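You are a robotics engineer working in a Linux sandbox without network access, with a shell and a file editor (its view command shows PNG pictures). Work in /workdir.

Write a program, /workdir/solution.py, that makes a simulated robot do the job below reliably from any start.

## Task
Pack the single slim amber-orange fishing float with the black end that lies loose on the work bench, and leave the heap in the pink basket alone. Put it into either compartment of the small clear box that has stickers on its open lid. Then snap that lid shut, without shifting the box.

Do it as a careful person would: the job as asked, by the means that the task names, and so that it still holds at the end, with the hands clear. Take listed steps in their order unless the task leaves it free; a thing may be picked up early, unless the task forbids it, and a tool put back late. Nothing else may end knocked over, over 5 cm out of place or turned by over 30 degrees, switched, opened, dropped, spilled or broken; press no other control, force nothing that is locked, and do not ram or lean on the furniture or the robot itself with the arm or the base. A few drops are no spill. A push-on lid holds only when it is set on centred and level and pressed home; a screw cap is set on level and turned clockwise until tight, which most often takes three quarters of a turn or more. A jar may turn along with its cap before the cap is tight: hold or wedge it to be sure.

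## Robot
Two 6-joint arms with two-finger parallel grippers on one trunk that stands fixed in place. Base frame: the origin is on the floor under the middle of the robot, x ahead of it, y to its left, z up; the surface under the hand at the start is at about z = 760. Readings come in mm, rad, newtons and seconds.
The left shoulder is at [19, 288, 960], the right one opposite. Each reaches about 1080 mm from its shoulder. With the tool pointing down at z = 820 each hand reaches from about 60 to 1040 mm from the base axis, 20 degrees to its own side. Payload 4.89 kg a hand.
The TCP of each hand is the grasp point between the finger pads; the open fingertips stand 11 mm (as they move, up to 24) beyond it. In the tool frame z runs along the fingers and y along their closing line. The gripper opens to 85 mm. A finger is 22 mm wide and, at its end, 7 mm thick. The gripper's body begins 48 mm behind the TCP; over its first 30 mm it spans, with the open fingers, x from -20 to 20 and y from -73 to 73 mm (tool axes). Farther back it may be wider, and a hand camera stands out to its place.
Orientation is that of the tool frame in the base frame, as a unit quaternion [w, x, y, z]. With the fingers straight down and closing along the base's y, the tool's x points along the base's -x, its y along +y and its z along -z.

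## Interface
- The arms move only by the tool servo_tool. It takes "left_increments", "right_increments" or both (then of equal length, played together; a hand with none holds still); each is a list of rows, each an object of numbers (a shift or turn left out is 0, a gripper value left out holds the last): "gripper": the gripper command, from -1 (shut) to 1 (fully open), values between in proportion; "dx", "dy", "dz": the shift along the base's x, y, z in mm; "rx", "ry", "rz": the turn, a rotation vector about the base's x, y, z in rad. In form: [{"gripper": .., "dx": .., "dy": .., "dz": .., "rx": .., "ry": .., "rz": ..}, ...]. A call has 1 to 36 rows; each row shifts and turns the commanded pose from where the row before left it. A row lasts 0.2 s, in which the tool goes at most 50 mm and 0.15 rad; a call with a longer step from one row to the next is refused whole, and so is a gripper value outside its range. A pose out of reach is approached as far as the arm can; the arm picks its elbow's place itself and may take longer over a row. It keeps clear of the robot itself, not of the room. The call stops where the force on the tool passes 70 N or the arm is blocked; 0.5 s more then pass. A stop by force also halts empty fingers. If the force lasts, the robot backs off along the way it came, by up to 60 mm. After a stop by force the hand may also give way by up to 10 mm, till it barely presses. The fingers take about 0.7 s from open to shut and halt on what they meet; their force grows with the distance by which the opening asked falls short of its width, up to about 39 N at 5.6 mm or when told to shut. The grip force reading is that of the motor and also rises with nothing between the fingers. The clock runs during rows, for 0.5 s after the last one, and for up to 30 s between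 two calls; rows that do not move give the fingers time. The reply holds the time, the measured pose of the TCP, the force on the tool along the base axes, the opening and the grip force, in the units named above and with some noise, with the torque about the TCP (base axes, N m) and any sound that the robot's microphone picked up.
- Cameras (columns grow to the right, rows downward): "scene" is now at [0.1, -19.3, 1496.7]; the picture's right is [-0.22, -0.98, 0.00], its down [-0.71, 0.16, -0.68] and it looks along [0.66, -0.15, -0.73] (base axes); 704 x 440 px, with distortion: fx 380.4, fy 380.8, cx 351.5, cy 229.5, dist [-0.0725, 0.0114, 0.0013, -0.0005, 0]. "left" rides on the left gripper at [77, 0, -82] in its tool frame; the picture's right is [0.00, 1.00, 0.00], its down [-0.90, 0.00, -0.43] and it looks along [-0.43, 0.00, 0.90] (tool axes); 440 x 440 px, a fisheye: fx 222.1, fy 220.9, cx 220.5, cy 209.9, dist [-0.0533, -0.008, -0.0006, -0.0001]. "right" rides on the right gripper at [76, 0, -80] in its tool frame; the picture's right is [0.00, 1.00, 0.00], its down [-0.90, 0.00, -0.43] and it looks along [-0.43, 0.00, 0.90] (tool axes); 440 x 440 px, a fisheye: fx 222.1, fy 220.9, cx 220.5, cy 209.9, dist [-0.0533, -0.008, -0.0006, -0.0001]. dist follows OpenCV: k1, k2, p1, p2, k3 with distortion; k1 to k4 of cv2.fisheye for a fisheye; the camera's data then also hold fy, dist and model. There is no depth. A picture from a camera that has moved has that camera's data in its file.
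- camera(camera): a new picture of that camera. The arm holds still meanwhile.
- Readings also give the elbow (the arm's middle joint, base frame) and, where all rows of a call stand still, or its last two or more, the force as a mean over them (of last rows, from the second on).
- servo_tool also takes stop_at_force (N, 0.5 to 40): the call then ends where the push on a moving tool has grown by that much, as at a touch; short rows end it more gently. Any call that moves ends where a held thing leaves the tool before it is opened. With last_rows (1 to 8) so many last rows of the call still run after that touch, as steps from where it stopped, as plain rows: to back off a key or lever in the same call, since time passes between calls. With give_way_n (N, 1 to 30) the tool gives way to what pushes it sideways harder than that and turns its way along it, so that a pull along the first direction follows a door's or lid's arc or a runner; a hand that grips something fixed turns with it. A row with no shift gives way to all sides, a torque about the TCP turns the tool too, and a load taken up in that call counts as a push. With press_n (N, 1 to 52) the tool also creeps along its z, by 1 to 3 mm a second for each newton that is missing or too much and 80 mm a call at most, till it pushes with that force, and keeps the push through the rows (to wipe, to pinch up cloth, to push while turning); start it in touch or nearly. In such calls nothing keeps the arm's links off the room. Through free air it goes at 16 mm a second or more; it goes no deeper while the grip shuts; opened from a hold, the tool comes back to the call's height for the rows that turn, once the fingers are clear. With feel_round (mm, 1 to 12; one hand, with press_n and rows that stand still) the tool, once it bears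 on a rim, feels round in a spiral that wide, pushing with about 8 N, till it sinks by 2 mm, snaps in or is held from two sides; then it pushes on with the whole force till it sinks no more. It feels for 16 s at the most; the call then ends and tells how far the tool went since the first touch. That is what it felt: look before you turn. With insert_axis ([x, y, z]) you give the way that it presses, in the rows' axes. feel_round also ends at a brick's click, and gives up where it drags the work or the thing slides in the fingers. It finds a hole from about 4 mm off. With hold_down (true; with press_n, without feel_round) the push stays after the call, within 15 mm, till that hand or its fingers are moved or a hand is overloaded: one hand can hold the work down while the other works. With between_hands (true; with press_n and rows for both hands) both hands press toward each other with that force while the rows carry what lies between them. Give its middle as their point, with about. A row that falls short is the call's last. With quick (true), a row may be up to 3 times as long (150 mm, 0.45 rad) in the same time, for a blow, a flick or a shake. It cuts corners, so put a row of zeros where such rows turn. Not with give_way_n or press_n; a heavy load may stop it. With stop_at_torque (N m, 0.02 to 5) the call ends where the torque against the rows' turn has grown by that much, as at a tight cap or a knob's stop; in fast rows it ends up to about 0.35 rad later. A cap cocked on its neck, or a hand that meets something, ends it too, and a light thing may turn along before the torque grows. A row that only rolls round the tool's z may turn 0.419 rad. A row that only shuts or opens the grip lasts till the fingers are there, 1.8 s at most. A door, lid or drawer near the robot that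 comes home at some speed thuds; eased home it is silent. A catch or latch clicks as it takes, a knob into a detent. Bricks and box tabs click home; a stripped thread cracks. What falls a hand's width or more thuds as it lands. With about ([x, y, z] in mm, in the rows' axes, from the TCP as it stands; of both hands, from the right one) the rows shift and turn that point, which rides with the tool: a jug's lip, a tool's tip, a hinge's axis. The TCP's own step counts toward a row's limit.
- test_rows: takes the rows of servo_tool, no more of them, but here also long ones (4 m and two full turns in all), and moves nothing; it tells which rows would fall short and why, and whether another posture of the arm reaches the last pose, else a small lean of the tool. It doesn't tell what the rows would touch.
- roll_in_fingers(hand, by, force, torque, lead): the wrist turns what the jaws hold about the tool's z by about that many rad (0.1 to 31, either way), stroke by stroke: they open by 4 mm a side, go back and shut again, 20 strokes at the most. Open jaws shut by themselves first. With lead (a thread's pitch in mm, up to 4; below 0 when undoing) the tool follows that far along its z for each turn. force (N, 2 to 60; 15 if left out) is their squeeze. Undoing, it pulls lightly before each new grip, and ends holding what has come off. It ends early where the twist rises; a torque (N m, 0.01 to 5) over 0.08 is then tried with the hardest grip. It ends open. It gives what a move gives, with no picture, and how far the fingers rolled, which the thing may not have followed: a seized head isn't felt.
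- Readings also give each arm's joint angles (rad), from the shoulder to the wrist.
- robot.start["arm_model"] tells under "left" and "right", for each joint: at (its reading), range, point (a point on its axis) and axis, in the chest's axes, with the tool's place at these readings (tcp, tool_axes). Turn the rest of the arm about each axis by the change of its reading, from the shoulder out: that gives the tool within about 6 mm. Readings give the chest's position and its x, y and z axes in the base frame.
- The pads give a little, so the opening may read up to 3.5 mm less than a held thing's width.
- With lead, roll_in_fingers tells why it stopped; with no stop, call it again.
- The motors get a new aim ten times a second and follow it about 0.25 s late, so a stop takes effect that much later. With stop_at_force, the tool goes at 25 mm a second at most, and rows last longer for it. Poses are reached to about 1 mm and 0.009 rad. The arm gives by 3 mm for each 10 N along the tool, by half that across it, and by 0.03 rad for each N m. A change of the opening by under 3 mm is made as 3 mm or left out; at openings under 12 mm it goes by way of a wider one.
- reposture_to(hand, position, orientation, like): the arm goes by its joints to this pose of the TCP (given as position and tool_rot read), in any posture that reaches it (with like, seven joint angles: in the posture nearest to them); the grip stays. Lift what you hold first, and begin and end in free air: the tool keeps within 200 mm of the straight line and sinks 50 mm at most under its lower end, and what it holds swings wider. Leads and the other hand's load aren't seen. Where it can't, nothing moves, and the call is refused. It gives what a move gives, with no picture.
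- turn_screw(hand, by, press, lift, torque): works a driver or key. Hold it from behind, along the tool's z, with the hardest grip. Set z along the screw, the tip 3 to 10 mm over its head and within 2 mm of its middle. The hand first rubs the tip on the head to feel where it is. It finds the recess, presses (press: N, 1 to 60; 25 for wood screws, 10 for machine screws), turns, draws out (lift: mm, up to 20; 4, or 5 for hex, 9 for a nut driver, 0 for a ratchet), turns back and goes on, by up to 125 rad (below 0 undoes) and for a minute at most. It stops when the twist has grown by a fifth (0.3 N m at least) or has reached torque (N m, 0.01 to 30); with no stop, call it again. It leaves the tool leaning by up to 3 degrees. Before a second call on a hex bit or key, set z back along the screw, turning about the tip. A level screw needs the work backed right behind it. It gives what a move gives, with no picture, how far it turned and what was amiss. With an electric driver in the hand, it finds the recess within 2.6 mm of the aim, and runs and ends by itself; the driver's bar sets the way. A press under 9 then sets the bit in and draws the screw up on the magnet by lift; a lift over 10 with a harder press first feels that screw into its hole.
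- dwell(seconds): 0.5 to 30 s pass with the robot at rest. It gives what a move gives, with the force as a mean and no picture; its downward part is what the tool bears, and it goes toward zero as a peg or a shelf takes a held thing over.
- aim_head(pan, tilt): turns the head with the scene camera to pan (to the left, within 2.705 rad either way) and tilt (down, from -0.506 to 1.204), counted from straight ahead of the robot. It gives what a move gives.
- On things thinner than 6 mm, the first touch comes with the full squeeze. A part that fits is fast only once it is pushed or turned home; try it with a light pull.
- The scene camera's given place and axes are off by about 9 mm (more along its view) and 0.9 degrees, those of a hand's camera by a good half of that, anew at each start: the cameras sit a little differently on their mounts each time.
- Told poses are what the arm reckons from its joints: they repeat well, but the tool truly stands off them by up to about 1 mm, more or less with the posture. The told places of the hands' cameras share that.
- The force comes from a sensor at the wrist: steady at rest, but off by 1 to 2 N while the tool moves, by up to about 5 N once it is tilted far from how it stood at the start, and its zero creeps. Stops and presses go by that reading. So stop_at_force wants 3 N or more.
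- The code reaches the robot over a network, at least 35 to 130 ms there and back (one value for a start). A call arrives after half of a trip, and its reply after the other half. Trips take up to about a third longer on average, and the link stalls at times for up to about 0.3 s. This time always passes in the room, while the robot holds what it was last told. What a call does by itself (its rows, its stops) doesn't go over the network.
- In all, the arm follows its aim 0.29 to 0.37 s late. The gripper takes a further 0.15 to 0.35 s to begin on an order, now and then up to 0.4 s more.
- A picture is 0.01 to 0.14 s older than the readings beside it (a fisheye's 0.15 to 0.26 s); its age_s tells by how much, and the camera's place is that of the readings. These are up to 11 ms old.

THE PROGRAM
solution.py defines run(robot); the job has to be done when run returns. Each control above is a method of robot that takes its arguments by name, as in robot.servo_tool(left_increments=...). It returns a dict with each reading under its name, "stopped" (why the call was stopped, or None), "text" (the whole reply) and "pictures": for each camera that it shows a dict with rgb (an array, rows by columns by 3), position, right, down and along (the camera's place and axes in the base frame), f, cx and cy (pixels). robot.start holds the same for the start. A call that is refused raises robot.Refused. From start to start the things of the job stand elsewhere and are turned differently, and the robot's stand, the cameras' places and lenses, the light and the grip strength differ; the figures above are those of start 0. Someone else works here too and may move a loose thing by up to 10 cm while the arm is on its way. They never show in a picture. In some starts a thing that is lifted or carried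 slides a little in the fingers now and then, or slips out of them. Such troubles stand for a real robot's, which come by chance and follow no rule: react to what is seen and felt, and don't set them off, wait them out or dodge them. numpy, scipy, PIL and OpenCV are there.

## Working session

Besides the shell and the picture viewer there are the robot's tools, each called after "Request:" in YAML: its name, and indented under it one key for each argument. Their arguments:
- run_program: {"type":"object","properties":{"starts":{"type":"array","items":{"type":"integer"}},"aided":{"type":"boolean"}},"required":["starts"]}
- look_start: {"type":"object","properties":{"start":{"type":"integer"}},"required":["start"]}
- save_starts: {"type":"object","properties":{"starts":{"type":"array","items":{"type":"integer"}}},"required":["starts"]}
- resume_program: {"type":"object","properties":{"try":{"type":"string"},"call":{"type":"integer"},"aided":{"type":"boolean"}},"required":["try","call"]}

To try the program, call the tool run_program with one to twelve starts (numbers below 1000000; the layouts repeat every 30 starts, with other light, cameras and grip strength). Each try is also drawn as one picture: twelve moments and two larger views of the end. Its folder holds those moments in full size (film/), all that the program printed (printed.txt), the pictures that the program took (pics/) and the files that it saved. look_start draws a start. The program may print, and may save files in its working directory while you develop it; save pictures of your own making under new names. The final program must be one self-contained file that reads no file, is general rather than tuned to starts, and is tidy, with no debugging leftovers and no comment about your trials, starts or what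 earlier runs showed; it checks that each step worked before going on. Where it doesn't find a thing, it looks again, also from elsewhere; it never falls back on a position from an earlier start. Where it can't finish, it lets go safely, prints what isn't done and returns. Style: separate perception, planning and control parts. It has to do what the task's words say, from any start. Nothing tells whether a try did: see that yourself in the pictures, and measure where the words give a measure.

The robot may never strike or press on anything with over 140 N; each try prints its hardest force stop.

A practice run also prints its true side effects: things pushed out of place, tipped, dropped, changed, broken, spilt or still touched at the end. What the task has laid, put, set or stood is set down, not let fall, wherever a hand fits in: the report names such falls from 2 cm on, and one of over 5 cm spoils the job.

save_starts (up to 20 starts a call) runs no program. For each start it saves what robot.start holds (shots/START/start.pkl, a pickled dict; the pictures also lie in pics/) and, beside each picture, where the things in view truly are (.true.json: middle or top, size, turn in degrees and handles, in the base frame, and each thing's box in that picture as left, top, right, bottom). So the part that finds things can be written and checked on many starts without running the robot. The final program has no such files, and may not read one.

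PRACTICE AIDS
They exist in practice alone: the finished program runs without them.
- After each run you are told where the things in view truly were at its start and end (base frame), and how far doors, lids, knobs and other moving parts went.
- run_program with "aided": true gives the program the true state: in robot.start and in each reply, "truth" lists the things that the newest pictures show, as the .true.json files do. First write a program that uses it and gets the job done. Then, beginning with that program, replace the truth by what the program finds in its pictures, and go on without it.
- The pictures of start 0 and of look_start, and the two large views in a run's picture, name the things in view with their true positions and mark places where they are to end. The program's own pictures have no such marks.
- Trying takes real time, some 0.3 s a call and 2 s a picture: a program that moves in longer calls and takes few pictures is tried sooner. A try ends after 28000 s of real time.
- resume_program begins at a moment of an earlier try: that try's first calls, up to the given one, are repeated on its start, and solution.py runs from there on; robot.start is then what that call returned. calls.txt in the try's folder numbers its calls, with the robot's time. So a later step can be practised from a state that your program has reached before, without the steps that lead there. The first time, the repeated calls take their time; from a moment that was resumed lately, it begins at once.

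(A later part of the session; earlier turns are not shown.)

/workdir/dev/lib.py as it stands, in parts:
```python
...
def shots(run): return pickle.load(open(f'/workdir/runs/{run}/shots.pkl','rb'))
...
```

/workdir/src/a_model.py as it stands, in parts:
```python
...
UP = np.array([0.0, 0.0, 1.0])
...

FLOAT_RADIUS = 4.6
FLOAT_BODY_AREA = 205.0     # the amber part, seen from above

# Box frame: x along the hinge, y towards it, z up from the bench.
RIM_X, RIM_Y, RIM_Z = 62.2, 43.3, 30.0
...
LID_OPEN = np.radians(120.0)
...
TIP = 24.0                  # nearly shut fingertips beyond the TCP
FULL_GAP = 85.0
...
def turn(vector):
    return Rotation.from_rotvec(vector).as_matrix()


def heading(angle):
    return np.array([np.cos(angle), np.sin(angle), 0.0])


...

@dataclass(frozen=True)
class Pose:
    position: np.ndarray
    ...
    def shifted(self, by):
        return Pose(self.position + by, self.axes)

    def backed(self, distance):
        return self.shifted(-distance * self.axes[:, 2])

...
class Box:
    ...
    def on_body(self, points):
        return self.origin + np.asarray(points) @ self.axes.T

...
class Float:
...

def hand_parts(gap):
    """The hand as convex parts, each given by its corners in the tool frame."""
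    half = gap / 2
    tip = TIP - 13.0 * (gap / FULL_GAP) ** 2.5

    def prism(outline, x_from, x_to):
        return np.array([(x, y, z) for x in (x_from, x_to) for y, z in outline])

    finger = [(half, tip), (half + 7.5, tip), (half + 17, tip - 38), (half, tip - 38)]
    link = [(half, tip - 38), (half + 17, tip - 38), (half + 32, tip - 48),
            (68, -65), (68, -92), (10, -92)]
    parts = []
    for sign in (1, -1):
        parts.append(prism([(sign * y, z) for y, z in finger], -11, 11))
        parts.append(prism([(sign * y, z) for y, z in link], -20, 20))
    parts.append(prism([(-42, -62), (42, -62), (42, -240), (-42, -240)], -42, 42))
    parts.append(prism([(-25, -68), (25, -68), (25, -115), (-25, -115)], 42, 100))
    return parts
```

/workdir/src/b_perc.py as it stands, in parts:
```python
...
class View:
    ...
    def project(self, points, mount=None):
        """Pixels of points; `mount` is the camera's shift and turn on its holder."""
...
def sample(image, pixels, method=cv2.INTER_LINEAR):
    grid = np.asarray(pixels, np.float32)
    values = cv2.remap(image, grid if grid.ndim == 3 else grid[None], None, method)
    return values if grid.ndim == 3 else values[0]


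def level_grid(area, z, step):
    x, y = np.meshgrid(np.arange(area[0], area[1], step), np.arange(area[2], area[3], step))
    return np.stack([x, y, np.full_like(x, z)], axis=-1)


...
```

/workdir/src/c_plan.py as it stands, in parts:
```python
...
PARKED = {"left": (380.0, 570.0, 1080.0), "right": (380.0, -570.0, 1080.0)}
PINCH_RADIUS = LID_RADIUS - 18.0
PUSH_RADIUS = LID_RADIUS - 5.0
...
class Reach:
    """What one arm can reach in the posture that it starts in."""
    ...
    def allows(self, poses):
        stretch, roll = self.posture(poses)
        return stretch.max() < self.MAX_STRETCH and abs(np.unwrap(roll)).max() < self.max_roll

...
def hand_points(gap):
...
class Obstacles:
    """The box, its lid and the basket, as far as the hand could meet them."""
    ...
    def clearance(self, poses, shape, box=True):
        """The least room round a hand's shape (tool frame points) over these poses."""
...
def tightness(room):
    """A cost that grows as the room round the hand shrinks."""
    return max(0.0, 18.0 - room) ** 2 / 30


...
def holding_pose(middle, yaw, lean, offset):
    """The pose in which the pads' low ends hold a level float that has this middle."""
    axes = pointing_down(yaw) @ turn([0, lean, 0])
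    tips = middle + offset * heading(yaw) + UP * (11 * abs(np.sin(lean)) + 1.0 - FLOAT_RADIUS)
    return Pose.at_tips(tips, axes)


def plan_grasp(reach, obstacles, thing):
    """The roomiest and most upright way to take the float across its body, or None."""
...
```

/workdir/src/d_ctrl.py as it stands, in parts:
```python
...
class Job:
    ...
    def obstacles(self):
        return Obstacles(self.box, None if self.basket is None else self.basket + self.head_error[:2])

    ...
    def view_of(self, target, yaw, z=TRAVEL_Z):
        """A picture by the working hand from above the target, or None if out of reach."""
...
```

```bash
cd /workdir && cat src/b_perc.py
```

```text
# =============================================================================
# Perception
# =============================================================================

class View:
    """A picture and the camera that took it."""

    def __init__(self, picture, hand_pose=None, gap=FULL_GAP):
        self.picture = picture
        self.rgb = np.asarray(picture["rgb"], np.float32)
        self.grey = self.rgb.mean(axis=2)
        self.position = np.asarray(picture["position"], float)
        self.axes = np.array([picture[k] for k in ("right", "down", "along")], float)
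        self.fisheye = picture.get("model") == "fisheye"
        self.mount = np.zeros(6)
        self.usable = np.zeros(self.grey.shape, np.uint8)
        self.usable[2:-2, 2:-2] = 1
        if hand_pose is not None:
            self._hide_hand(hand_pose, gap)

    def _hide_hand(self, pose, gap):
        rows, columns = np.indices(self.grey.shape)
        radius = np.hypot(columns - self.picture["cx"], rows - self.picture["cy"])
        self.usable[radius > 0.47 * self.grey.shape[1]] = 0
        hidden = np.zeros_like(self.usable)
        for part in hand_parts(gap)[:4]:
            between = np.concatenate([part, (part[:, None] + part).reshape(-1, 3) / 2])
            pixels = self.project(pose.position + between @ pose.axes.T)
            cv2.fillConvexPoly(hidden, cv2.convexHull(pixels.astype(np.int32)), 1)
        hidden[int(0.76 * hidden.shape[0]):] = 1
        self.usable[cv2.dilate(hidden, np.ones((7, 7), np.uint8)) > 0] = 0

    def project(self, points, mount=None):
        """Pixels of points; `mount` is the camera's shift and turn on its holder."""
        mount = self.mount if mount is None else mount
        local = ((points - self.position) @ self.axes.T - mount[:3]) @ turn(mount[3:])
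        x, y, z = np.moveaxis(local, -1, 0)
        k = self.picture["dist"]
        radius = np.hypot(x, y) + 1e-9
        angle = np.arctan2(radius, z)
        if self.fisheye:
            a = np.minimum(angle, 1.5)
            scale = a * np.polyval([k[3], k[2], k[1], k[0], 1], a * a) / radius
            u, v = x * scale, y * scale
        else:
            scale = np.tan(np.minimum(angle, 1.1)) / radius
            x, y = x * scale, y * scale
            r2 = x * x + y * y
            scale = np.polyval([k[4], k[1], k[0], 1], r2)
            u = x * scale + 2 * k[2] * x * y + k[3] * (r2 + 2 * x * x)
            v = y * scale + k[2] * (r2 + 2 * y * y) + 2 * k[3] * x * y
        p = self.picture
        return np.stack([p["f"] * u + p["cx"], p["fy"] * v + p["cy"]], axis=-1)

    def sees(self, pixels):
        return sample(self.usable, pixels, cv2.INTER_NEAREST) > 0

    def pixel_size(self, point):
        return np.linalg.norm(point - self.position, axis=-1) / self.picture["f"]


def sample(image, pixels, method=cv2.INTER_LINEAR):
    grid = np.asarray(pixels, np.float32)
    values = cv2.remap(image, grid if grid.ndim == 3 else grid[None], None, method)
    return values if grid.ndim == 3 else values[0]


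def level_grid(area, z, step):
    x, y = np.meshgrid(np.arange(area[0], area[1], step), np.arange(area[2], area[3], step))
    return np.stack([x, y, np.full_like(x, z)], axis=-1)


def area_around(point, reach):
    return point[0] - reach, point[0] + reach, point[1] - reach, point[1] + reach


def disc(radius):
    size = 2 * int(round(radius)) + 1
    return cv2.getStructuringElement(cv2.MORPH_ELLIPSE, (size, size))


def blobs(mask):
    count, labels = cv2.connectedComponents(mask.astype(np.uint8))
    return (labels == label for label in range(1, count))


# ---- the float and the basket -----------------------------------------------

class Colours:
    """Colour classes of picture samples, with the dark mat taken as neutral."""

    def __init__(self, view, pixels):
        rgb, grey = view.rgb[view.usable > 0], view.grey[view.usable > 0]
        low, high = np.percentile(grey, (15, 55))
        mat = np.median(rgb[(grey >= low) & (grey <= high)], axis=0) + 1.0
        red, green, blue = np.moveaxis(sample(view.rgb, pixels) * mat.mean() / mat, -1, 0)
        self.warmth = red - blue
        hue = (green - blue) / np.maximum(self.warmth, 1.0)
        self.shaded_amber = (self.warmth > 9) & (red > 1.5 * blue) & (hue > 0.25) & (hue < 0.75)
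        self.amber = self.shaded_amber & (self.warmth > 35) & (hue > 0.3)
        self.red = (self.warmth > 35) & (red > 1.5 * blue) & (hue < 0.22)
        self.pink = (red - green > 45) & (red > 1.5 * green) & (blue > green + 8)
        brightest = np.maximum.reduce([red, green, blue])
        self.vivid = brightest - np.minimum.reduce([red, green, blue]) > np.maximum(0.3 * brightest + 10, 48)


def find_floats(view, area, step, z=BENCH_Z + FLOAT_RADIUS):
    """Amber bodies of the float's size that lie by themselves, likeliest first."""
    grid = level_grid(area, z, step)
    pixels = view.project(grid)
    colours, seen = Colours(view, pixels), view.sees(pixels)
    found = []
    for blob in blobs(colours.amber & seen):
        if blob.sum() * step ** 2 < 0.3 * FLOAT_BODY_AREA:
            continue
        peak = np.percentile(colours.warmth[blob], 90)
        body = grid[blob & (colours.warmth > 0.5 * peak)]
        middle = body.mean(axis=0)
        size = len(body) * step ** 2 / FLOAT_BODY_AREA
        blur = view.pixel_size(middle)
        if peak < 60 or not 0.4 < size < 1.6 + 0.6 * blur:
            continue
        distance = np.linalg.norm(grid - middle, axis=-1)
        ring = (distance > 34) & (distance < 55) & seen
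        clutter = colours.vivid[ring].mean() if ring.any() else 1.0
        spread, directions = np.linalg.eigh(np.cov(body[:, :2].T))
        if clutter > 0.35 or np.sqrt(spread[1]) > 9.0 + 2.0 * blur:
            continue
        axis = directions[:, 1]
        tip = grid[colours.red & seen & (distance > 14) & (distance < 30)]
        if len(tip) * step ** 2 > 6:
            to_tip = unit((tip.mean(axis=0) - middle)[:2])
            if abs(to_tip @ axis) > 0.8:
                axis = to_tip
        misfit = abs(np.log(size)) + 6 * clutter - peak / 100
        found.append((misfit, Float(middle, np.arctan2(axis[1], axis[0]))))
    return [thing for _, thing in sorted(found, key=lambda pair: pair[0])]


def find_held_float(view, pose):
    """Where the amber body sits between the pads, along the tool's x, or None."""
    step = 0.5
    local = level_grid((-35.0, 35.0, -4.5, 4.5), TIP - 4.0, step)
    amber = Colours(view, view.project(pose.position + local @ pose.axes.T)).shaded_amber
    amber = cv2.morphologyEx(amber.astype(np.uint8), cv2.MORPH_CLOSE, disc(2))
    bodies = [local[blob][:, 0] for blob in blobs(amber)]
    bodies = [x for x in bodies if 0.3 < len(x) * step ** 2 / FLOAT_BODY_AREA < 1.5 and abs(x).min() < 11]
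    return float(max(bodies, key=len).mean()) if bodies else None


def cross_sights(first, second):
    """The point seen at two (camera position, apparent point) pairs."""
    (a, at_a), (b, at_b) = first, second
    u, v = unit(at_a - a), unit(at_b - b)
    s, t = np.linalg.lstsq(np.stack([u, -v], axis=1), b - a, rcond=None)[0]
    return (a + s * u + b + t * v) / 2


def find_basket(view):
    """The outline of the pink basket's rim as a convex polygon, or None."""
    step = 4.0
    area = (300.0, 1400.0, -800.0, 800.0)
    rows, columns = np.indices(view.grey.shape)
    pink = Colours(view, np.stack([columns, rows], axis=-1)).pink & (view.usable > 0)
    pink = cv2.morphologyEx(pink.astype(np.uint8), cv2.MORPH_CLOSE, disc(3))
    blob = max(blobs(pink), key=np.sum, default=None)
    if blob is None or blob.sum() < 500:
        return None
    silhouette = np.zeros_like(pink)
    cv2.fillConvexPoly(silhouette, cv2.convexHull(cv2.findNonZero(blob.astype(np.uint8))), 1)
    top, foot = (level_grid(area, BENCH_Z + z, step) for z in (BASKET_TOP, BASKET_FOOT))
    at_top, at_foot = (sample(silhouette, view.project(g), cv2.INTER_NEAREST) for g in (top, foot))
    inside = (at_top > 0) & (cv2.dilate(at_foot, disc(BASKET_FLARE / step)) > 0)
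    if inside.sum() < 100:
        return None
    return cv2.convexHull(top[inside][:, :2].astype(np.float32))[:, 0].astype(float)


# ---- the box ----------------------------------------------------------------

def line_points(lines, spacing):
    """Points along lines, with their line's direction and number."""
    points, directions, numbers = [], [], []
    for number, (start, end) in enumerate(np.array(lines, float)):
        count = int(np.linalg.norm(end - start) / spacing) + 1
        points.append(np.linspace(start, end, count))
        directions.append(np.tile(unit(end - start), (count, 1)))
        numbers.append(np.full(count, number))
    return np.concatenate(points), np.concatenate(directions), np.concatenate(numbers)


# The rims show as bright lines; rounded corners, catch and hinges are left out.
LINE_Z = RIM_Z - 0.6
BODY_LINES = [((x, -37, LINE_Z), (x, 35, LINE_Z)) for x in (-RIM_X, DIVIDER_X, RIM_X)] + [
    ((s * 14, -RIM_Y, LINE_Z), (s * 55, -RIM_Y, LINE_Z)) for s in (-1, 1)]
BACK_LINE = ((-55, RIM_Y, LINE_Z), (55, RIM_Y, LINE_Z))
LID_LINES = [((s * 62, 12, 0.5), (s * 62, 83, 0.5)) for s in (-1, 1)] + [
    ((s * 14, LID_RADIUS, 0.9), (s * 55, LID_RADIUS, 0.9)) for s in (-1, 1)]
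BODY_EDGES = line_points(BODY_LINES, 4.0)
LID_EDGES = line_points(LID_LINES, 4.0)


def edge_points(box, ahead=0.0):
    return np.concatenate([box.on_body(BODY_EDGES[0] + ahead * BODY_EDGES[1]),
                           box.on_lid(LID_EDGES[0] + ahead * LID_EDGES[1])])


def search_boxes(view, area, step, count=1):
    """Places where the picture's bright lines best match the open box."""
    margin = 130.0
    padded = (area[0] - margin, area[1] + margin, area[2] - margin, area[3] + margin)
    inset = int(margin / step)
    level = np.log(view.grey + 10.0)

    def curvature(z):
        pixels = view.project(level_grid(padded, z, step))
        plan = cv2.GaussianBlur(sample(level, pixels), (0, 0), 1.0)
        seen = cv2.erode(view.sees(pixels).astype(np.uint8), disc(2))
        return [-cv2.Sobel(plan, cv2.CV_32F, dx, dy) * seen for dx, dy in ((2, 0), (1, 1), (0, 2))]

    upright = Box(0.0, 0.0, BENCH_Z, 0.0, LID_OPEN)
    lines = [upright.on_body(line) for line in BODY_LINES + [BACK_LINE]]
    lines += [upright.on_lid(line) for line in LID_LINES[2:]]
    layers = {z: curvature(z) for z in {round(line[0, 2]) for line in lines}}
    height, width = (n - 2 * inset for n in next(iter(layers.values()))[0].shape)
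    best, best_yaw = np.zeros((2, height, width), np.float32)
    for yaw in np.radians(np.arange(-180.0, 180.0, 3.0)):
        score = np.zeros_like(best)
        for line in lines:
            start, end = line @ turn(UP * yaw).T
            ny, nx = unit(end - start)[:2] * (1, -1)
            xx, xy, yy = layers[round(start[2])]
            ridge = np.clip(float(nx * nx) * xx + float(2 * nx * ny) * xy + float(ny * ny) * yy, -0.4, 0.4)
            offsets = np.rint(np.linspace(start, end, 8)[:, :2] / step).astype(int) + inset
            along = sum(ridge[j:j + height, i:i + width] for i, j in offsets) / len(offsets)
            score += np.sqrt(np.maximum(cv2.dilate(along, disc(1)), 0))
        best_yaw[score > best] = yaw
        best = np.maximum(best, score)
    xx, _, yy = layers[round(BENCH_Z + LINE_Z)]
    busy = cv2.blur(np.minimum(np.abs(xx + yy), 0.4), (2 * inset + 1,) * 2)[inset:-inset, inset:-inset]
    smooth = cv2.GaussianBlur(best, (0, 0), 0.8) - 8.0 * busy
    found = []
    for _ in range(count):
        j, i = np.unravel_index(smooth.argmax(), smooth.shape)
        found.append(Box(padded[0] + (i + inset) * step, padded[2] + (j + inset) * step,
                         BENCH_Z, float(best_yaw[j, i]), LID_OPEN))
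        cv2.circle(smooth, (int(i), int(j)), int(70 / step), 0, -1)
    return found


# Stickers on the lid: middle along the hinge and out from it, width, height.
STICKERS = ((33.5, 48.5, 32.0, 17.0), (45.0, 19.5, 13.0, 13.0), (-36.0, 22.5, 17.0, 12.0))


def sticker_match(view, box):
    """How well the lid's face, at the box's lid angle, shows the stickers (-1 to 1)."""
    local = level_grid((-56.0, 56.0, 9.0, 82.0), LID_DEPTH, 1.0)
    pixels = view.project(box.on_lid(local))
    seen = view.sees(pixels)
    facing = unit(view.position - box.on_lid([0, 45, 0])) @ box.lid_axes[:, 2]
    if seen.mean() < 0.6 or abs(facing) < 0.15:
        return 0.0
    pattern = np.zeros(seen.shape, np.float32)
    for x, y, width, height in STICKERS:
        pattern[(abs(local[..., 0] - x) < width / 2) & (abs(local[..., 1] - y) < height / 2)] = 1
    face = sample(view.rgb, pixels)
    face[~seen] = np.median(face[seen], axis=0)
    contrast = face - cv2.medianBlur(face.astype(np.uint8), 41)
    light = cv2.GaussianBlur(contrast.mean(axis=2), (0, 0), 0.8)
    yellow = cv2.GaussianBlur(contrast @ np.float32([0.5, 0.5, -1.0]), (0, 0), 1.5)
    marks = np.minimum(np.hypot(light, 2.5 * np.maximum(yellow, 0)), 20.0)
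    marks, pattern = (cv2.GaussianBlur(a, (0, 0), 2.0)[seen] for a in (marks, pattern))
    if min(marks.std(), pattern.std()) < 1e-3:
        return 0.0
    return float(np.corrcoef(marks, pattern)[0, 1])


def find_stickered_box(view, area, likely_lid):
    """The box in an area, turned so that its lid shows the stickers, or None."""
    rough = search_boxes(view, area, 1.5)[0]
    angles = [likely_lid, *np.radians(np.arange(0.0, 183.0, 4.0))]
    options = [replace(rough, yaw=rough.yaw + flip, lid=lid) for flip in (0, np.pi) for lid in angles]
    found = max(options, key=lambda box: sticker_match(view, box) - 0.2 * min(1.0, abs(box.lid - likely_lid)))
    return found if sticker_match(view, found) > 0.4 else None


def edge_visibility(view, box):
    """Which edge points can show as a bright line at all, and which must."""
    camera, points = box.to_lid(view.position), box.to_lid(edge_points(box))
    on_lid = np.arange(len(points)) >= len(BODY_EDGES[0])
    share = points[:, 2] / (points[:, 2] - camera[2] + 1e-9)
    x, y, _ = (points + share[:, None] * (camera - points)).T
    veiled = (share > 0) & (share < 1) & (abs(x) < RIM_X + 4) & (y > -4) & (y < LID_RADIUS + 4)
    from_outside = camera[2] > 0.2 * np.linalg.norm(camera)     # the lid's rim shows as a band
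    possible = view.sees(view.project(edge_points(box))) & ~(on_lid & from_outside)
    return possible, possible & (on_lid | ~veiled)


def measure_edges(view, box, reach):
    """The bright line nearest to each edge point: pixels, normals, and whether found."""
    points = edge_points(box)
    pixels = view.project(points)
    normals = unit(view.project(edge_points(box, 1.0)) - pixels) @ np.array([[0, 1], [-1, 0]])
    steps = np.arange(-reach, reach + 0.01, 0.125)
    flank = (1.6 + 0.9 / view.pixel_size(points))[:, None]
    smooth = cv2.GaussianBlur(view.grey, (0, 0), 0.7)
    numbers = np.concatenate([BODY_EDGES[2], LID_EDGES[2] + len(BODY_LINES)])
    order = np.arange(len(numbers))
    neighbours = (numbers[:, None] == numbers) & (abs(order[:, None] - order) <= 1)
    neighbours = neighbours / neighbours.sum(axis=1, keepdims=True)

    def profile(shift):
        places = pixels[:, None] + (steps + shift)[..., None] * normals[:, None]
        return neighbours @ sample(smooth, places, cv2.INTER_CUBIC)

    middle, before, after = profile(0 * flank), profile(-flank), profile(flank)
    strength = middle - np.maximum(before, after)
    peak = (2 * middle - before - after) * (strength > 0)
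    best = (peak * np.exp(-0.5 * (steps / (1.5 * reach)) ** 2)).argmax(axis=1)
    near = abs(steps - steps[best][:, None]) < 1.0
    best = np.where(near, peak, -1.0).argmax(axis=1)
    found = (strength[order, best] > 4.0) & (abs(steps[best]) < reach - 0.1)
    return pixels + steps[best][:, None] * normals, normals, found


class BoxTracker:
    """The box's pose and the hand cameras' mounts, refined picture by picture."""

    LOOSE = np.array([30.0, 30.0, 1.0, 0.3, 0.3])
    NUDGED = np.array([3.0, 3.0, 0.3, 0.03, 0.06])
    MOUNT = np.array([3.0, 3.0, 4.5, 0.006, 0.006, 0.006])
    ARM_ERROR = 0.4

    def __init__(self):
        self.mean = np.zeros(17)
        self.covariance = np.diag(np.concatenate([self.LOOSE, self.MOUNT, self.MOUNT]) ** 2)

    @property
    def box(self):
        return Box(*self.mean[:5])

    @staticmethod
    def _mount_slice(side):
        return slice(5, 11) if side == "left" else slice(11, 17)

    def mount(self, side):
        return self.mean[self._mount_slice(side)].copy()

    def restart(self, box):
        self.mean[:5] = box.x, box.y, box.z, box.yaw, box.lid
        self.covariance[:5] = self.covariance[:, :5] = 0.0
        self.covariance[:5, :5] = np.diag(self.LOOSE ** 2)

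    def touched(self, lid=None):
        """Allow for a small shift of the box, and for a new lid angle."""
        self.covariance[:5, :5] += np.diag(self.NUDGED ** 2)
        if lid is not None:
            self.mean[4] = lid

    def update(self, view, side):
        """Take in a picture; False, and no change, where it doesn't show the box there."""
        mount = self._mount_slice(side)
        prior_mean = np.concatenate([self.mean, np.zeros(3)])
        prior = np.eye(20) / self.ARM_ERROR ** 2
        prior[:17, :17] = np.linalg.inv(self.covariance)
        state = prior_mean.copy()
        deltas = 0.02 / np.sqrt(np.diag(prior))

        def predict(s):
            return view.project(edge_points(Box(*s[:5])) + s[17:], s[mount])

        for reach in (8.0, 5.0, 3.0, 2.5):
            view.mount = state[mount]
            possible, plain = edge_visibility(view, Box(*state[:5]))
            pixels, normals, found = measure_edges(view, Box(*state[:5]), reach)
            found &= possible
            base = predict(state)
            slope = np.stack([((predict(state + d * e) - base) * normals).sum(axis=1) / d
                              for d, e in zip(deltas, np.eye(20))], axis=1)
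            offset, change = ((pixels - base) * normals).sum(axis=1), np.zeros(20)
            for scale in np.geomspace(reach, 0.7, 6):
                weight = found / (1 + ((offset - slope @ change) / scale) ** 2)
                information = prior + slope.T @ (weight[:, None] * slope)
                change = np.linalg.solve(information, slope.T @ (weight * offset) + prior @ (prior_mean - state))
            state = state + change
        agrees = found & (abs(offset - slope @ change) < 1.2)
        surprise = (state - prior_mean) @ prior @ (state - prior_mean)
        self.report = (int(agrees.sum()), int(possible.sum()), int(plain.sum()), round(surprise, 1))
        accepted = agrees.sum() > max(22, 0.35 * possible.sum(), 0.55 * plain.sum()) and surprise < 40
        if accepted:
            self.mean, self.covariance = state[:17], np.linalg.inv(information)[:17, :17]
        view.mount = self.mount(side)
        return accepted
```

```bash
cd /workdir && cat build.sh dev/wrap.py dev/fault.py mkfault.py dev/lib.py dev/ed.py sm.py t6.py; ls; ls runs 2>/dev/null | tail
```

```text
cat src/a_model.py src/b_perc.py src/c_plan.py src/d_ctrl.py > solution.py
[ "$1" = dev ] && cat dev/wrap.py >> solution.py
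python3 -c "import ast;ast.parse(open('solution.py').read())"


# ---- development wrapper ----
import pickle as _pk
_LOG=[]
_SH=[]
_T={}
_call=Link.call
def _c(self,control,**a):
    r=_call(self,control,**a)
    for t in r.get('truth') or []: _T[t['name']]=t
    if control=='camera':
        p=dict(r['pictures'][a['camera']]);p['cam']=a['camera'];p['truth']=[t for t in r.get('truth') or [] if t['name'] in('amber float','labelled sorting box','labelled sorting box lid')]
        p['state']={k:v for k,v in self.readings.items() if k not in('pictures','truth','text','arm_model')}
        _SH.append(p)
    if r.get('heard'): _p('heard',r['heard'])
    if r.get('stopped') and 'as much as was asked' not in r['stopped']: _p('STOP',r['stopped'])
    if control=='test_rows' and 'short' in r['text']: _p(r['text'])
    _T['t']=self.readings['time']
    return r
Link.call=_c
def _p(*a): _LOG.append(f"{_T.get('t',0):6.1f} #{len(_SH)-1} "+' '.join(str(x) for x in a))
def _tb():
    b=_T.get('labelled sorting box');l=_T.get('labelled sorting box lid')
    return (b['centre'],b['yaw'],b['tilt'],l and l['now']) if b else None
_up=BoxTracker.update
def _u(self,view,side,*a,**k):
    ok=_up(self,view,side,*a,**k);b=self.box
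    _SH[-1]['est']=(ok,self.mean.copy())
    _p('box',ok,[float(x) for x in self.report],np.round([b.x,b.y,b.z,np.degrees(wrap(b.yaw)),np.degrees(b.lid)],1).tolist(),'st',round(sticker_match(view,b),2),'true',_tb())
    return ok
BoxTracker.update=_u
_ff=find_floats
def find_floats(view,*a,**k):
    r=_ff(view,*a,**k);f=_T.get('amber float')
    _p('floats',[(np.round(x.middle[:2],1).tolist(),round(np.degrees(x.yaw))) for x in r],'true',f and (f['centre'],f['yaw']))
    return r
_fh=find_held_float
def find_held_float(*a):
    r=_fh(*a);_p('held',r);return r
def _trace(cls,name,show=lambda s,r:''):
    f=getattr(cls,name)
    def g(self,*a,**k):
        try: r=f(self,*a,**k)
        except Exception as e:
            _p(name,'raised',repr(e)); raise
        _p(name,show(self,r)); return r
    setattr(cls,name,g)
_trace(Job,'use',lambda s,r:s.hand.side)
_trace(Job,'pick',lambda s,r:(s.held.lean,s.held.gap,round(s.held.cost,1),s.hand.gap))
_trace(Job,'touch_down',lambda s,r:s.hand.pose.tips.round(1))
_trace(Job,'with_height',lambda s,r:r.middle.round(1))
_trace(Job,'choose_pinch',lambda s,r:r)
_trace(Job,'turn_lid');_trace(Job,'deliver')
_trace(Job,'lid_is_shut',lambda s,r:(r,s.report))
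_trace(Hand,'press_harder',lambda s,r:(round(float(s.pose.tips[2]),1),r))
_run=run
def run(robot):
    for t in robot.start.get('truth') or []: _T[t['name']]=t
    try: _run(robot)
    finally:
        open('log.txt','w').write('\n'.join(_LOG)+'\n'); _pk.dump(_SH,open('shots.pkl','wb'))
# ---- fault injection (dev only) ----
_F={}
_mv=Hand.move
def _m(self,poses,step=46.0):
    j=_F.get('job');k=_F.get('kind')
    if k and k[0]=='slip' and j.held is not None and len(poses)>4:
        b=j.box
        d=[np.max(abs(b.to_body(p.tips)[:2])-(RIM_X,RIM_Y)) for p in poses]
        i=next((i for i,x in enumerate(d) if x<k[1]),None)
        if i is not None:
            _F['kind']=None
            a,c=poses[max(i-1,0)],poses[i];t=np.clip((d[i-1]-k[1])/(d[i-1]-d[i]+1e-9),0,1) if i else 1
            _mv(self,poses[:i]+[Pose(a.position+t*(c.position-a.position),c.axes)],step);self.grip(22.);self.grip(0.);_p('INJECT slip')
            raise Retry('injected')
    return _mv(self,poses,step)
Hand.move=_m
_pick=Job.pick
def _pk2(self,thing):
    k=_F.get('kind')
    if k and k[0]=='float':
        _F['kind']=None;thing=Float(thing.middle+np.array([k[1],k[2],0.]),thing.yaw+0.7);self.float_guess=thing.middle;_p('INJECT float')
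    if k and k[0]=='box':
        _F['kind']=None;self.tracker.mean[:2]+=k[1:3];self.tracker.mean[3]+=k[3];_p('INJECT box')
    return _pick(self,thing)
Job.pick=_pk2
_ps=plan_spot
def plan_spot(reach,*a):
    k=_F.get('kind')
    if k and k[0]=='relay' and reach.base[1]*k[1]>0: return None
    return _ps(reach,*a)
_pg=plan_grasp
def plan_grasp(reach,o,thing):
    k=_F.get('kind')
    if k and k[0]=='relay' and reach.base[1]*k[1]<0 and thing.middle[1]*k[1]>k[2]: return None
    return _pg(reach,o,thing)
_cl=Job.close_lid
def _cl2(self):
    k=_F.get('kind')
    if k and k[0]=='lidbox':
        _F['kind']=None;self.tracker.mean[:2]+=k[1:3];self.tracker.mean[3]+=k[3];_p('INJECT lidbox')
    return _cl(self)
Job.close_lid=_cl2
_jr=Job.run
def _jr2(self):
    _F['job']=self;p=np.array(self.link.robot.start['left_position'])
    _F['kind']=min(FAULTS,key=lambda f:np.linalg.norm(p-f[0]))[1]
    return _jr(self)
Job.run=_jr2
import pickle,sys,os
F=eval(sys.argv[1])
os.system('sh build.sh dev')
T=[(list(pickle.load(open(f'shots/{s}/start.pkl','rb'))['left_position']),k) for s,k in F.items()]
open('solution.py','a').write(f'\nFAULTS={T!r}\n'+open('dev/fault.py').read())
from scipy.optimize import least_squares
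import pickle,glob,numpy as np,os
src=''.join(open(f'/workdir/src/{n}.py').read() for n in('a_model','b_perc','c_plan','d_ctrl'))
exec(compile(src,'sol','exec'),globals())
def shots(run): return pickle.load(open(f'/workdir/runs/{run}/shots.pkl','rb'))
def pose_of(p):
    s=p['state'];c=p['cam'];w,x,y,z=s[c+'_tool_rot']
    return Pose(np.array(s[c+'_position'],float),Rotation.from_quat([x,y,z,w]).as_matrix())
def view_of(p):
    if p['cam']=='scene': return View(p)
    v=View(p,pose_of(p),p['state'][p['cam']+'_finger_gap'])
    if 'est' in p: v.mount=p['est'][1][5:11] if p['cam']=='left' else p['est'][1][11:17]
    return v
def tru(p,name):
    return next((t for t in p['truth'] if t['name']==name),None)
A,B,C,D=[f'/workdir/src/{n}.py' for n in('a_model','b_perc','c_plan','d_ctrl')];W='/workdir/dev/wrap.py'
def sub(p,a,b):
    s=open(p).read(); assert s.count(a)==1,(p,a,s.count(a)); open(p,'w').write(s.replace(a,b))
def between(p,a,b,new):
    s=open(p).read(); assert s.count(a)==1,(a,s.count(a)); i=s.index(a); j=s.index(b,i+1); open(p,'w').write(s[:i]+new+s[j:])
import sys,glob,re,pickle,numpy as np,os
# short summary of runs
for d in sorted(glob.glob(f'runs/{sys.argv[1]}_*'),key=lambda d:int(d.split('start')[1])):
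    L=open(d+'/log.txt').read().split('\n')
    print('==',d[5:],L[-2][:7],open(d+'/printed.txt').read().strip().replace('\n',' | ')[:600])
    tr=[]
    for l in L:
        m=re.search(r" box (\w+) \[(.*?)\] \[(.*?)\].* true \(\[(.*?)\], (\S+), (\S+), (\S+)\)",l)
        if m:
            t=(m[4].replace('.0','').replace(' ',''),m[5],m[7])
            if not tr or tr[-1]!=t: tr.append(t)
            if m[1]=='False': print('  ',l[:150])
        elif re.search('raised|STOP|thud|short',l): print('  ',l[:170])
    fl=[]
    for l in L:
        if "touch_down" in l: break
        m=re.search(r"floats.*true \((.*)\)",l)
        if m and (not fl or fl[-1]!=m[1]): fl.append(m[1])
    if len(fl)>1: print("   FLOAT MOVED",fl)
    print('   box',' > '.join('/'.join(t) for t in tr))
    print('   ',[re.sub(r'np\.\w+\(|\)','',l.split(None,2)[2])[:48] for l in [re.sub(r'(\.\d\d)\d+',r'\1',l) for l in L] if re.search(' pick |held|choose|lid_is',l)])
    print('   ',[l.split('harder ')[1] for l in L if 'harder (' in l][-3:])
from dev.lib import *
import time
from t2 import truth
for s in range(20):
    d=pickle.load(open(f'shots/{s}/start.pkl','rb'));T=truth(s)
    v=View(d['pictures']['scene']);K=find_basket(v);B0=search_boxes(v,WORK_AREA,2.5)[0]
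    f=T['amber float'];b=T['labelled sorting box']
    box=Box(*b['centre'][:2],760,np.radians(b['yaw']),LID_OPEN);K=K+(box.origin-B0.origin)[:2]
    th=Float(np.array([*f['centre'][:2],764.6]),np.radians(f['yaw']));O=Obstacles(box,K)
    pickle.dump((K,),open(f'shots/{s}/basket.pkl','wb'))
    for side in SIDES:
        t=time.time();R=Reach(d,side);g=plan_grasp(R,O,th);out=[s,side[0]]
        if g and (g.lean or s<2):
            sp=plan_spot(R,O,g.lean,g.offset); out+=['g',g.lean,g.gap,round(g.cost,1),sp]
            if sp:
                e=over(sp.pose(box,g.offset))
                c=plan_carry(R,O,g.lift[-1],e); out+=['carry',len(c),round(max(p.position[2] for p in c)),'room',round(O.clearance([sp.pose(box,g.offset),e],hand_points(15.)),1),round(O.clearance(c,hand_points(10.)),1)]
            print(*out,round(time.time()-t,1))
build.sh
dev
hv.py
mkfault.py
mont.py
mt.py
ov.py
pics
runs
shots
sm.py
solution.py
src
start0
t1.py
t10.py
t11.py
t12.py
t13.py
t2.py
t3.py
t4.py
t5.py
t6.py
t7.py
t8.py
t9.py
tab.py
011_start39
011_start70
011_start77
012_start1
012_start11
012_start13
012_start2
012_start3
012_start5
012_start6
```

```bash
cd /workdir && python3 - <<'E'
import json,glob
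for s in (0,3,7,12):
    f=glob.glob(f'shots/{s}/pics/*scene*.true.json')[0]
    d=json.load(open(f))
    L=d if isinstance(d,list) else d.get('things',d)
    for t in L:
        if 'amber' in t['name'] or 'labelled' in t['name']: print(s,t)
E
ls runs/012_start3; cat runs/012_start3/log.txt | cut -c1-200 | head -60; cat mt.py hv.py
```

```text
0 {'name': 'amber float', 'centre': [510.0, 32.0, 765.0], 'size': [49.0, 9.0, 9.0], 'yaw': -125.0, 'tilt': 1, 'foot_top_z': [760.0, 770.0], 'box': [272, 294, 291, 302]}
0 {'name': 'labelled sorting box', 'centre': [686.0, -73.0, 775.0], 'size': [126.0, 90.0, 30.0], 'yaw': -118.0, 'tilt': 0, 'foot_top_z': [760.0, 790.0], 'box': [285, 213, 341, 252]}
0 {'name': 'labelled sorting box lid', 'centre': [752.0, -107.0, 827.0], 'handles': [[770.0, -117.0, 868.0]], 'moves': 'turns', 'axis': [0.47, 0.88, 0.0], 'pivot': [727.0, -94.0, 790.0], 'now': 120.1, 'shut_open': [0.0, 182.0], 'box': [297, 179, 346, 219]}
3 {'name': 'amber float', 'centre': [751.0, 59.0, 765.0], 'size': [49.0, 9.0, 9.0], 'yaw': -127.0, 'tilt': 1, 'foot_top_z': [760.0, 770.0], 'box': [304, 262, 318, 269]}
3 {'name': 'labelled sorting box', 'centre': [648.0, -189.0, 775.0], 'size': [126.0, 90.0, 30.0], 'yaw': 32.0, 'tilt': 0, 'foot_top_z': [760.0, 790.0], 'box': [374, 262, 427, 310]}
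3 {'name': 'labelled sorting box lid', 'centre': [609.0, -127.0, 827.0], 'handles': [[598.0, -109.0, 868.0]], 'moves': 'turns', 'axis': [-0.85, -0.53, 0.0], 'pivot': [624.0, -150.0, 790.0], 'now': 120.1, 'shut_open': [0.0, 182.0], 'box': [360, 263, 403, 305]}
7 {'name': 'amber float', 'centre': [514.0, 92.0, 765.0], 'size': [49.0, 9.0, 9.0], 'yaw': 136.0, 'tilt': 1, 'foot_top_z': [760.0, 770.0], 'box': [218, 216, 228, 231]}
7 {'name': 'labelled sorting box', 'centre': [746.0, -67.0, 775.0], 'size': [126.0, 90.0, 30.0], 'yaw': 34.0, 'tilt': 0, 'foot_top_z': [760.0, 790.0], 'box': [227, 125, 278, 164]}
7 {'name': 'labelled sorting box lid', 'centre': [705.0, -6.0, 827.0], 'handles': [[693.0, 11.0, 868.0]], 'moves': 'turns', 'axis': [-0.82, -0.57, 0.0], 'pivot': [720.0, -29.0, 790.0], 'now': 120.1, 'shut_open': [0.0, 182.0], 'box': [207, 132, 259, 159]}
12 {'name': 'amber float', 'centre': [546.0, -156.0, 765.0], 'size': [49.0, 9.0, 9.0], 'yaw': -124.0, 'tilt': 1, 'foot_top_z': [760.0, 770.0], 'box': [475, 274, 495, 288]}
12 {'name': 'labelled sorting box', 'centre': [564.0, -42.0, 775.0], 'size': [126.0, 90.0, 30.0], 'yaw': -22.0, 'tilt': 0, 'foot_top_z': [760.0, 790.0], 'box': [403, 233, 465, 295]}
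12 {'name': 'labelled sorting box lid', 'centre': [591.0, 27.0, 827.0], 'handles': [[598.0, 46.0, 868.0]], 'moves': 'turns', 'axis': [-0.93, 0.37, 0.0], 'pivot': [581.0, 1.0, 790.0], 'now': 120.1, 'shut_open': [0.0, 182.0], 'box': [386, 201, 429, 267]}
calls.txt
film
film.png
log.txt
pics
printed.txt
shots.pkl
solution.py
   7.2 #0 floats [([780.3, 54.5], -131)] true ([751.0, 59.0, 765.0], -127.0)
   7.2 #0 use right
  11.9 #1 box True [137.0, 137.0, 137.0, 0.0] [651.0, -195.4, 760.0, 31.2, 120.6] st 0.96 true ([648.0, -189.0, 775.0], 32.0, 0, 120.1)
  16.2 #2 box True [137.0, 137.0, 137.0, 3.5] [648.8, -190.5, 760.0, 31.3, 119.9] st 0.94 true ([648.0, -189.0, 775.0], 32.0, 0, 120.1)
  25.3 #3 box True [137.0, 137.0, 137.0, 0.3] [648.9, -190.4, 760.0, 31.3, 119.9] st 0.95 true ([648.0, -189.0, 775.0], 32.0, 0, 120.1)
  27.9 #4 floats [([751.2, 59.4], -128)] true ([751.0, 59.0, 765.0], -127.0)
  27.9 #4 use right
  38.1 #5 floats [([753.0, 59.9], -127)] true ([751.0, 59.0, 765.0], -127.0)
  44.0 #5 touch_down [752.7  60.2 760.3]
  47.2 #5 pick (0, 30.0, 0.0, 9.1)
  47.2 #6 held 0.38783482142857145
  51.7 #7 held 0.49184505606523954
  51.7 #7 box True [81.0, 81.0, 81.0, 3.4] [648.9, -190.3, 760.0, 31.7, 119.8] st 0.0 true ([648.0, -189.0, 775.0], 32.0, 0, 120.1)
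  56.3 #7 INJECT slip
  57.9 #8 held None
  58.9 #8 deliver raised Retry('the float slipped out of the fingers')
  62.9 #9 floats [([729.9, -161.7], -88)] true ([729.0, -162.0, 765.0], -88.0)
  62.9 #9 use right
  62.9 #9 pick raised Retry('there is no room to take the float')
  65.2 #10 floats [([729.9, -161.8], -88)] true ([729.0, -162.0, 765.0], -88.0)
  65.2 #10 use right
  65.2 #10 pick raised Retry('there is no room to take the float')
  67.5 #11 floats [([729.8, -161.7], -88)] true ([729.0, -162.0, 765.0], -88.0)
  67.5 #11 use right
  67.5 #11 pick raised Retry('there is no room to take the float')
  69.7 #12 floats [([729.7, -161.5], -88)] true ([729.0, -162.0, 765.0], -88.0)
  69.7 #12 use right
  69.7 #12 pick raised Retry('there is no room to take the float')
  71.9 #13 floats [([729.9, -161.4], -88)] true ([729.0, -162.0, 765.0], -88.0)
  71.9 #13 use right
  71.9 #13 pick raised Retry('there is no room to take the float')
  74.1 #14 floats [([729.9, -161.6], -89)] true ([729.0, -162.0, 765.0], -88.0)
  74.1 #14 use right
  74.1 #14 pick raised Retry('there is no room to take the float')
  76.3 #15 floats [([729.7, -161.7], -88)] true ([729.0, -162.0, 765.0], -88.0)
  76.3 #15 use right
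  76.3 #15 pick raised Retry('there is no room to take the float')
import sys,pickle,numpy as np,cv2
# usage: mt.py run:idx run:idx ... [scale]
ims=[]
for a in sys.argv[1:]:
    r,i=a.split(':')
    import glob
    d=glob.glob(f'runs/{r}')[0]
    S=pickle.load(open(d+'/shots.pkl','rb'))
    im=np.asarray(S[int(i)]['rgb']).copy()
    if im.shape[1]!=440: im=cv2.resize(im,(704,440))[:, 132:572].copy()
    cv2.putText(im,a[-14:],(5,15),0,0.5,(255,255,0),1)
    ims.append(im)
while len(ims)%3: ims.append(np.zeros_like(ims[0]))
out=np.vstack([np.hstack(ims[i:i+3]) for i in range(0,len(ims),3)])
cv2.imwrite('pics/v.png',out[...,::-1])
import sys
from dev.lib import *
ims=[]
for a in sys.argv[1:]:
    r,i=a.split(':');p=shots(r)[int(i)];v=view_of(p);pose=pose_of(p)
    S=shots(r);e=[q for q in S if 'est' in q][-1]['est'][1];v.mount=e[5:11] if p['cam']=='left' else e[11:17]
    im=cv2.resize(np.asarray(p['rgb']),None,fx=3,fy=3,interpolation=cv2.INTER_CUBIC)
    for x in range(-30,31,10):
        q=v.project(pose.position+np.array([[x,9,TIP-3.]])@pose.axes.T)[0]
        cv2.circle(im,tuple((q*3+1).round().astype(int).tolist()),2,(0,255,0) if x else (0,255,255),-1)
    c=(v.project(pose.tips[None])[0]*3).astype(int);t=im[c[1]-200:c[1]+130,c[0]-110:c[0]+110].copy()
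    f=tru(p,'amber float')
    loc=np.round((np.array(f['centre'])-pose.position)@pose.axes,0) if f else None
    h=find_held_float(v,pose)
    cv2.putText(t,f"{a[9:]} {h and round(h,1)}",(3,14),0,0.45,(255,255,0),1);cv2.putText(t,str(loc),(3,30),0,0.45,(255,255,0),1);ims.append(t)
while len(ims)%6: ims.append(ims[0]*0)
cv2.imwrite('pics/v.png',np.vstack([np.hstack(ims[i:i+6]) for i in range(0,len(ims),6)])[...,::-1])
```

```bash
cd /workdir && python3 - <<'E'
from dev.lib import *
S=shots('012_start3')
ims=[]
for i,st in((5,0.12),(9,0.12)):
    p=S[i];v=view_of(p);f=tru(p,'amber float');print(f)
    c=np.array(f['centre']);yaw=np.radians(f['yaw'])
    g=level_grid((-45,45,-30,30),0,st)@turn(UP*yaw).T+c
    ims.append(sample(v.rgb,v.project(g),cv2.INTER_CUBIC).clip(0,255).astype(np.uint8))
cv2.imwrite('pics/v.png',np.hstack(ims)[...,::-1])
E
```

```text
{'name': 'amber float', 'centre': [751.0, 59.0, 765.0], 'size': [49.0, 9.0, 9.0], 'yaw': -127.0, 'tilt': 1, 'foot_top_z': [760.0, 770.0]}
{'name': 'amber float', 'centre': [729.0, -162.0, 765.0], 'size': [49.0, 9.0, 9.0], 'yaw': -88.0, 'tilt': 45, 'foot_top_z': [758.0, 772.0]}
```

View /workdir/pics/v.png

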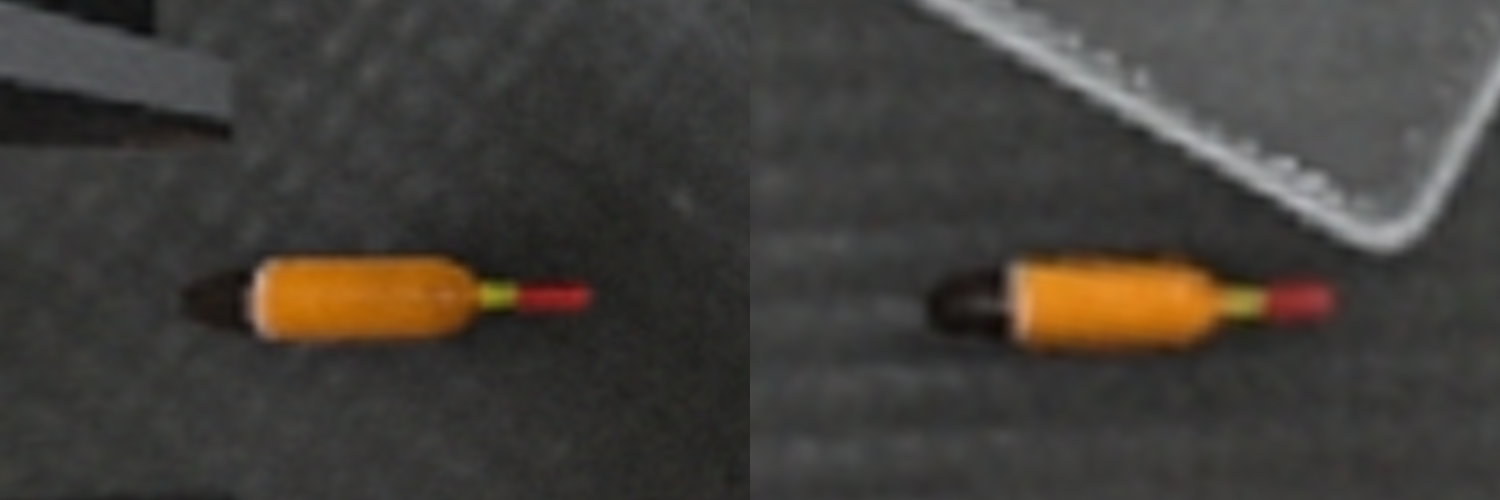

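```bash
cd /workdir && cp -r src src_bak_012 && python3 - <<'E'
from dev.ed import *
sub(A,'FLOAT_RADIUS = 4.6\n','FLOAT_RADIUS = 4.6\nFLOAT_LENGTH = 49.0\n')
sub(A,'''def hand_parts(gap):
    """The hand as convex parts, each given by its corners in the tool frame."""
    half = gap / 2
    tip = TIP - 13.0 * (gap / FULL_GAP) ** 2.5
''','''def tip_retreat(gap):
    """How far the fingertips draw back as they open."""
    return 13.0 * (gap / FULL_GAP) ** 2.5


def hand_parts(gap):
    """The hand as convex parts, each given by its corners in the tool frame."""
    half, tip = gap / 2, TIP - tip_retreat(gap)
''')
sub(C,'''@dataclass(frozen=True)
class Spot:''','''def plan_drag(reach, obstacles, thing):
    """For a float too near the box for a finger: a hold on its ends and a way off, or None."""
    shape, options = hand_points(DRAG_GAP), []
    for flip, lean, offset in product((1, -1), (0, 0.1, -0.1, 0.18, -0.18), (0, 4, -4, 8, -8)):
        yaw = thing.yaw + flip * np.pi / 2
        pose = holding_pose(thing.middle, yaw, lean, offset).backed(-tip_retreat(DRAG_GAP))
        for shift in (45 * heading(yaw), -45 * heading(yaw)):
            way = [pose.backed(d) for d in (130, 75, 50, 30, 15, 0)] + [pose.shifted(shift / 3), pose.shifted(shift)]
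            room = obstacles.clearance(way, shape)
            if room > 1.0 and reach.allows(way):
                gain = obstacles.clearance(way[-1:], shape)
                options.append((tightness(room) + tightness(gain) + 15 * abs(lean) + 0.3 * abs(offset), pose, shift))
    return min(options, key=lambda option: option[0])[1:] if options else None


@dataclass(frozen=True)
class Spot:''')
sub(C,'PINCH_RADIUS = LID','DRAG_GAP = FLOAT_LENGTH + 12.0\nPINCH_RADIUS = LID')
E
cat > t14.py <<'E'
from dev.lib import *
import sys,time
from multiprocessing import Pool
d=pickle.load(open('shots/3/start.pkl','rb'))
box=Box(648,-189,760,np.radians(32),LID_OPEN);O=Obstacles(box,None);R=Reach(d,'right')
def f(a):
    wall,along,dist,ang=a
    if wall=='side': p=[RIM_X+1+dist,along];yaw=np.pi/2+ang
    else: p=[along,-RIM_Y-1-dist];yaw=ang
    if dist<max(4.6,24.5*abs(np.sin(ang))+1): return ' '
    th=Float(box.on_body([*p,FLOAT_RADIUS]),box.yaw+yaw)
    if plan_grasp(R,O,th): return 'g'
    return 'd' if plan_drag(R,O,th) else 'X'
D=[5,8,11,14,17,20,23,26,29,32,35]
with Pool(os.cpu_count()) as P:
  for wall,al in(('side',(-40,-20,-5,10,25,40)),('front',(0,50))):
    for along in al:
        print(wall,along,*['|'+''.join(P.map(f,[(wall,along,x,ang) for x in D]))+'|' for ang in(0,0.3,-0.3,0.6,-0.6,1.0,-1.0,1.57)])
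E
time python3 t14.py
```

```text
side -40 |ddddddggggg| |  XXdddgggg| |  ddddggggg| |    Xgggggg| |    ddggggg| |      ggggg| |      ggggg| |       gggg|
side -20 |gggddddgggg| |  gXdddgggg| |  gddddgggg| |    XXggggg| |    XXggggg| |      ggggg| |      ggggg| |       gggg|
side -5 |ggdddddgggg| |  XXdddgggg| |  XXdddgggg| |    XXggggg| |    XXggggg| |      ggggg| |      ggggg| |       gggg|
side 10 |gggddddgggg| |  gXXXdgggg| |  gXdddgggg| |    XXggggg| |    XXXgggg| |      ggggg| |      ggggg| |       gggg|
side 25 |ggdddddgggg| |  XXXddgggg| |  XXdddgggg| |    XXggggg| |    XXXdggg| |      ggggg| |      ggggg| |       gggg|
side 40 |XXXXXdggggg| |  XXddggggg| |  XXdddgggg| |    XXggggg| |    XXXdggg| |      ggggg| |      ggggg| |       gggg|
front 0 |dddddddgggg| |  XXdddgggg| |  XXdddgggg| |    XXggggg| |    XXggggg| |      ggggg| |      ggggg| |       gggg|
front 50 |gddddddgggg| |  dddddgggg| |  XXdddgggg| |    ddggggg| |    XXggggg| |      ggggg| |      ggggg| |       gggg|
real	1m0.665s
user	1m52.395s
sys	0m0.160s
```

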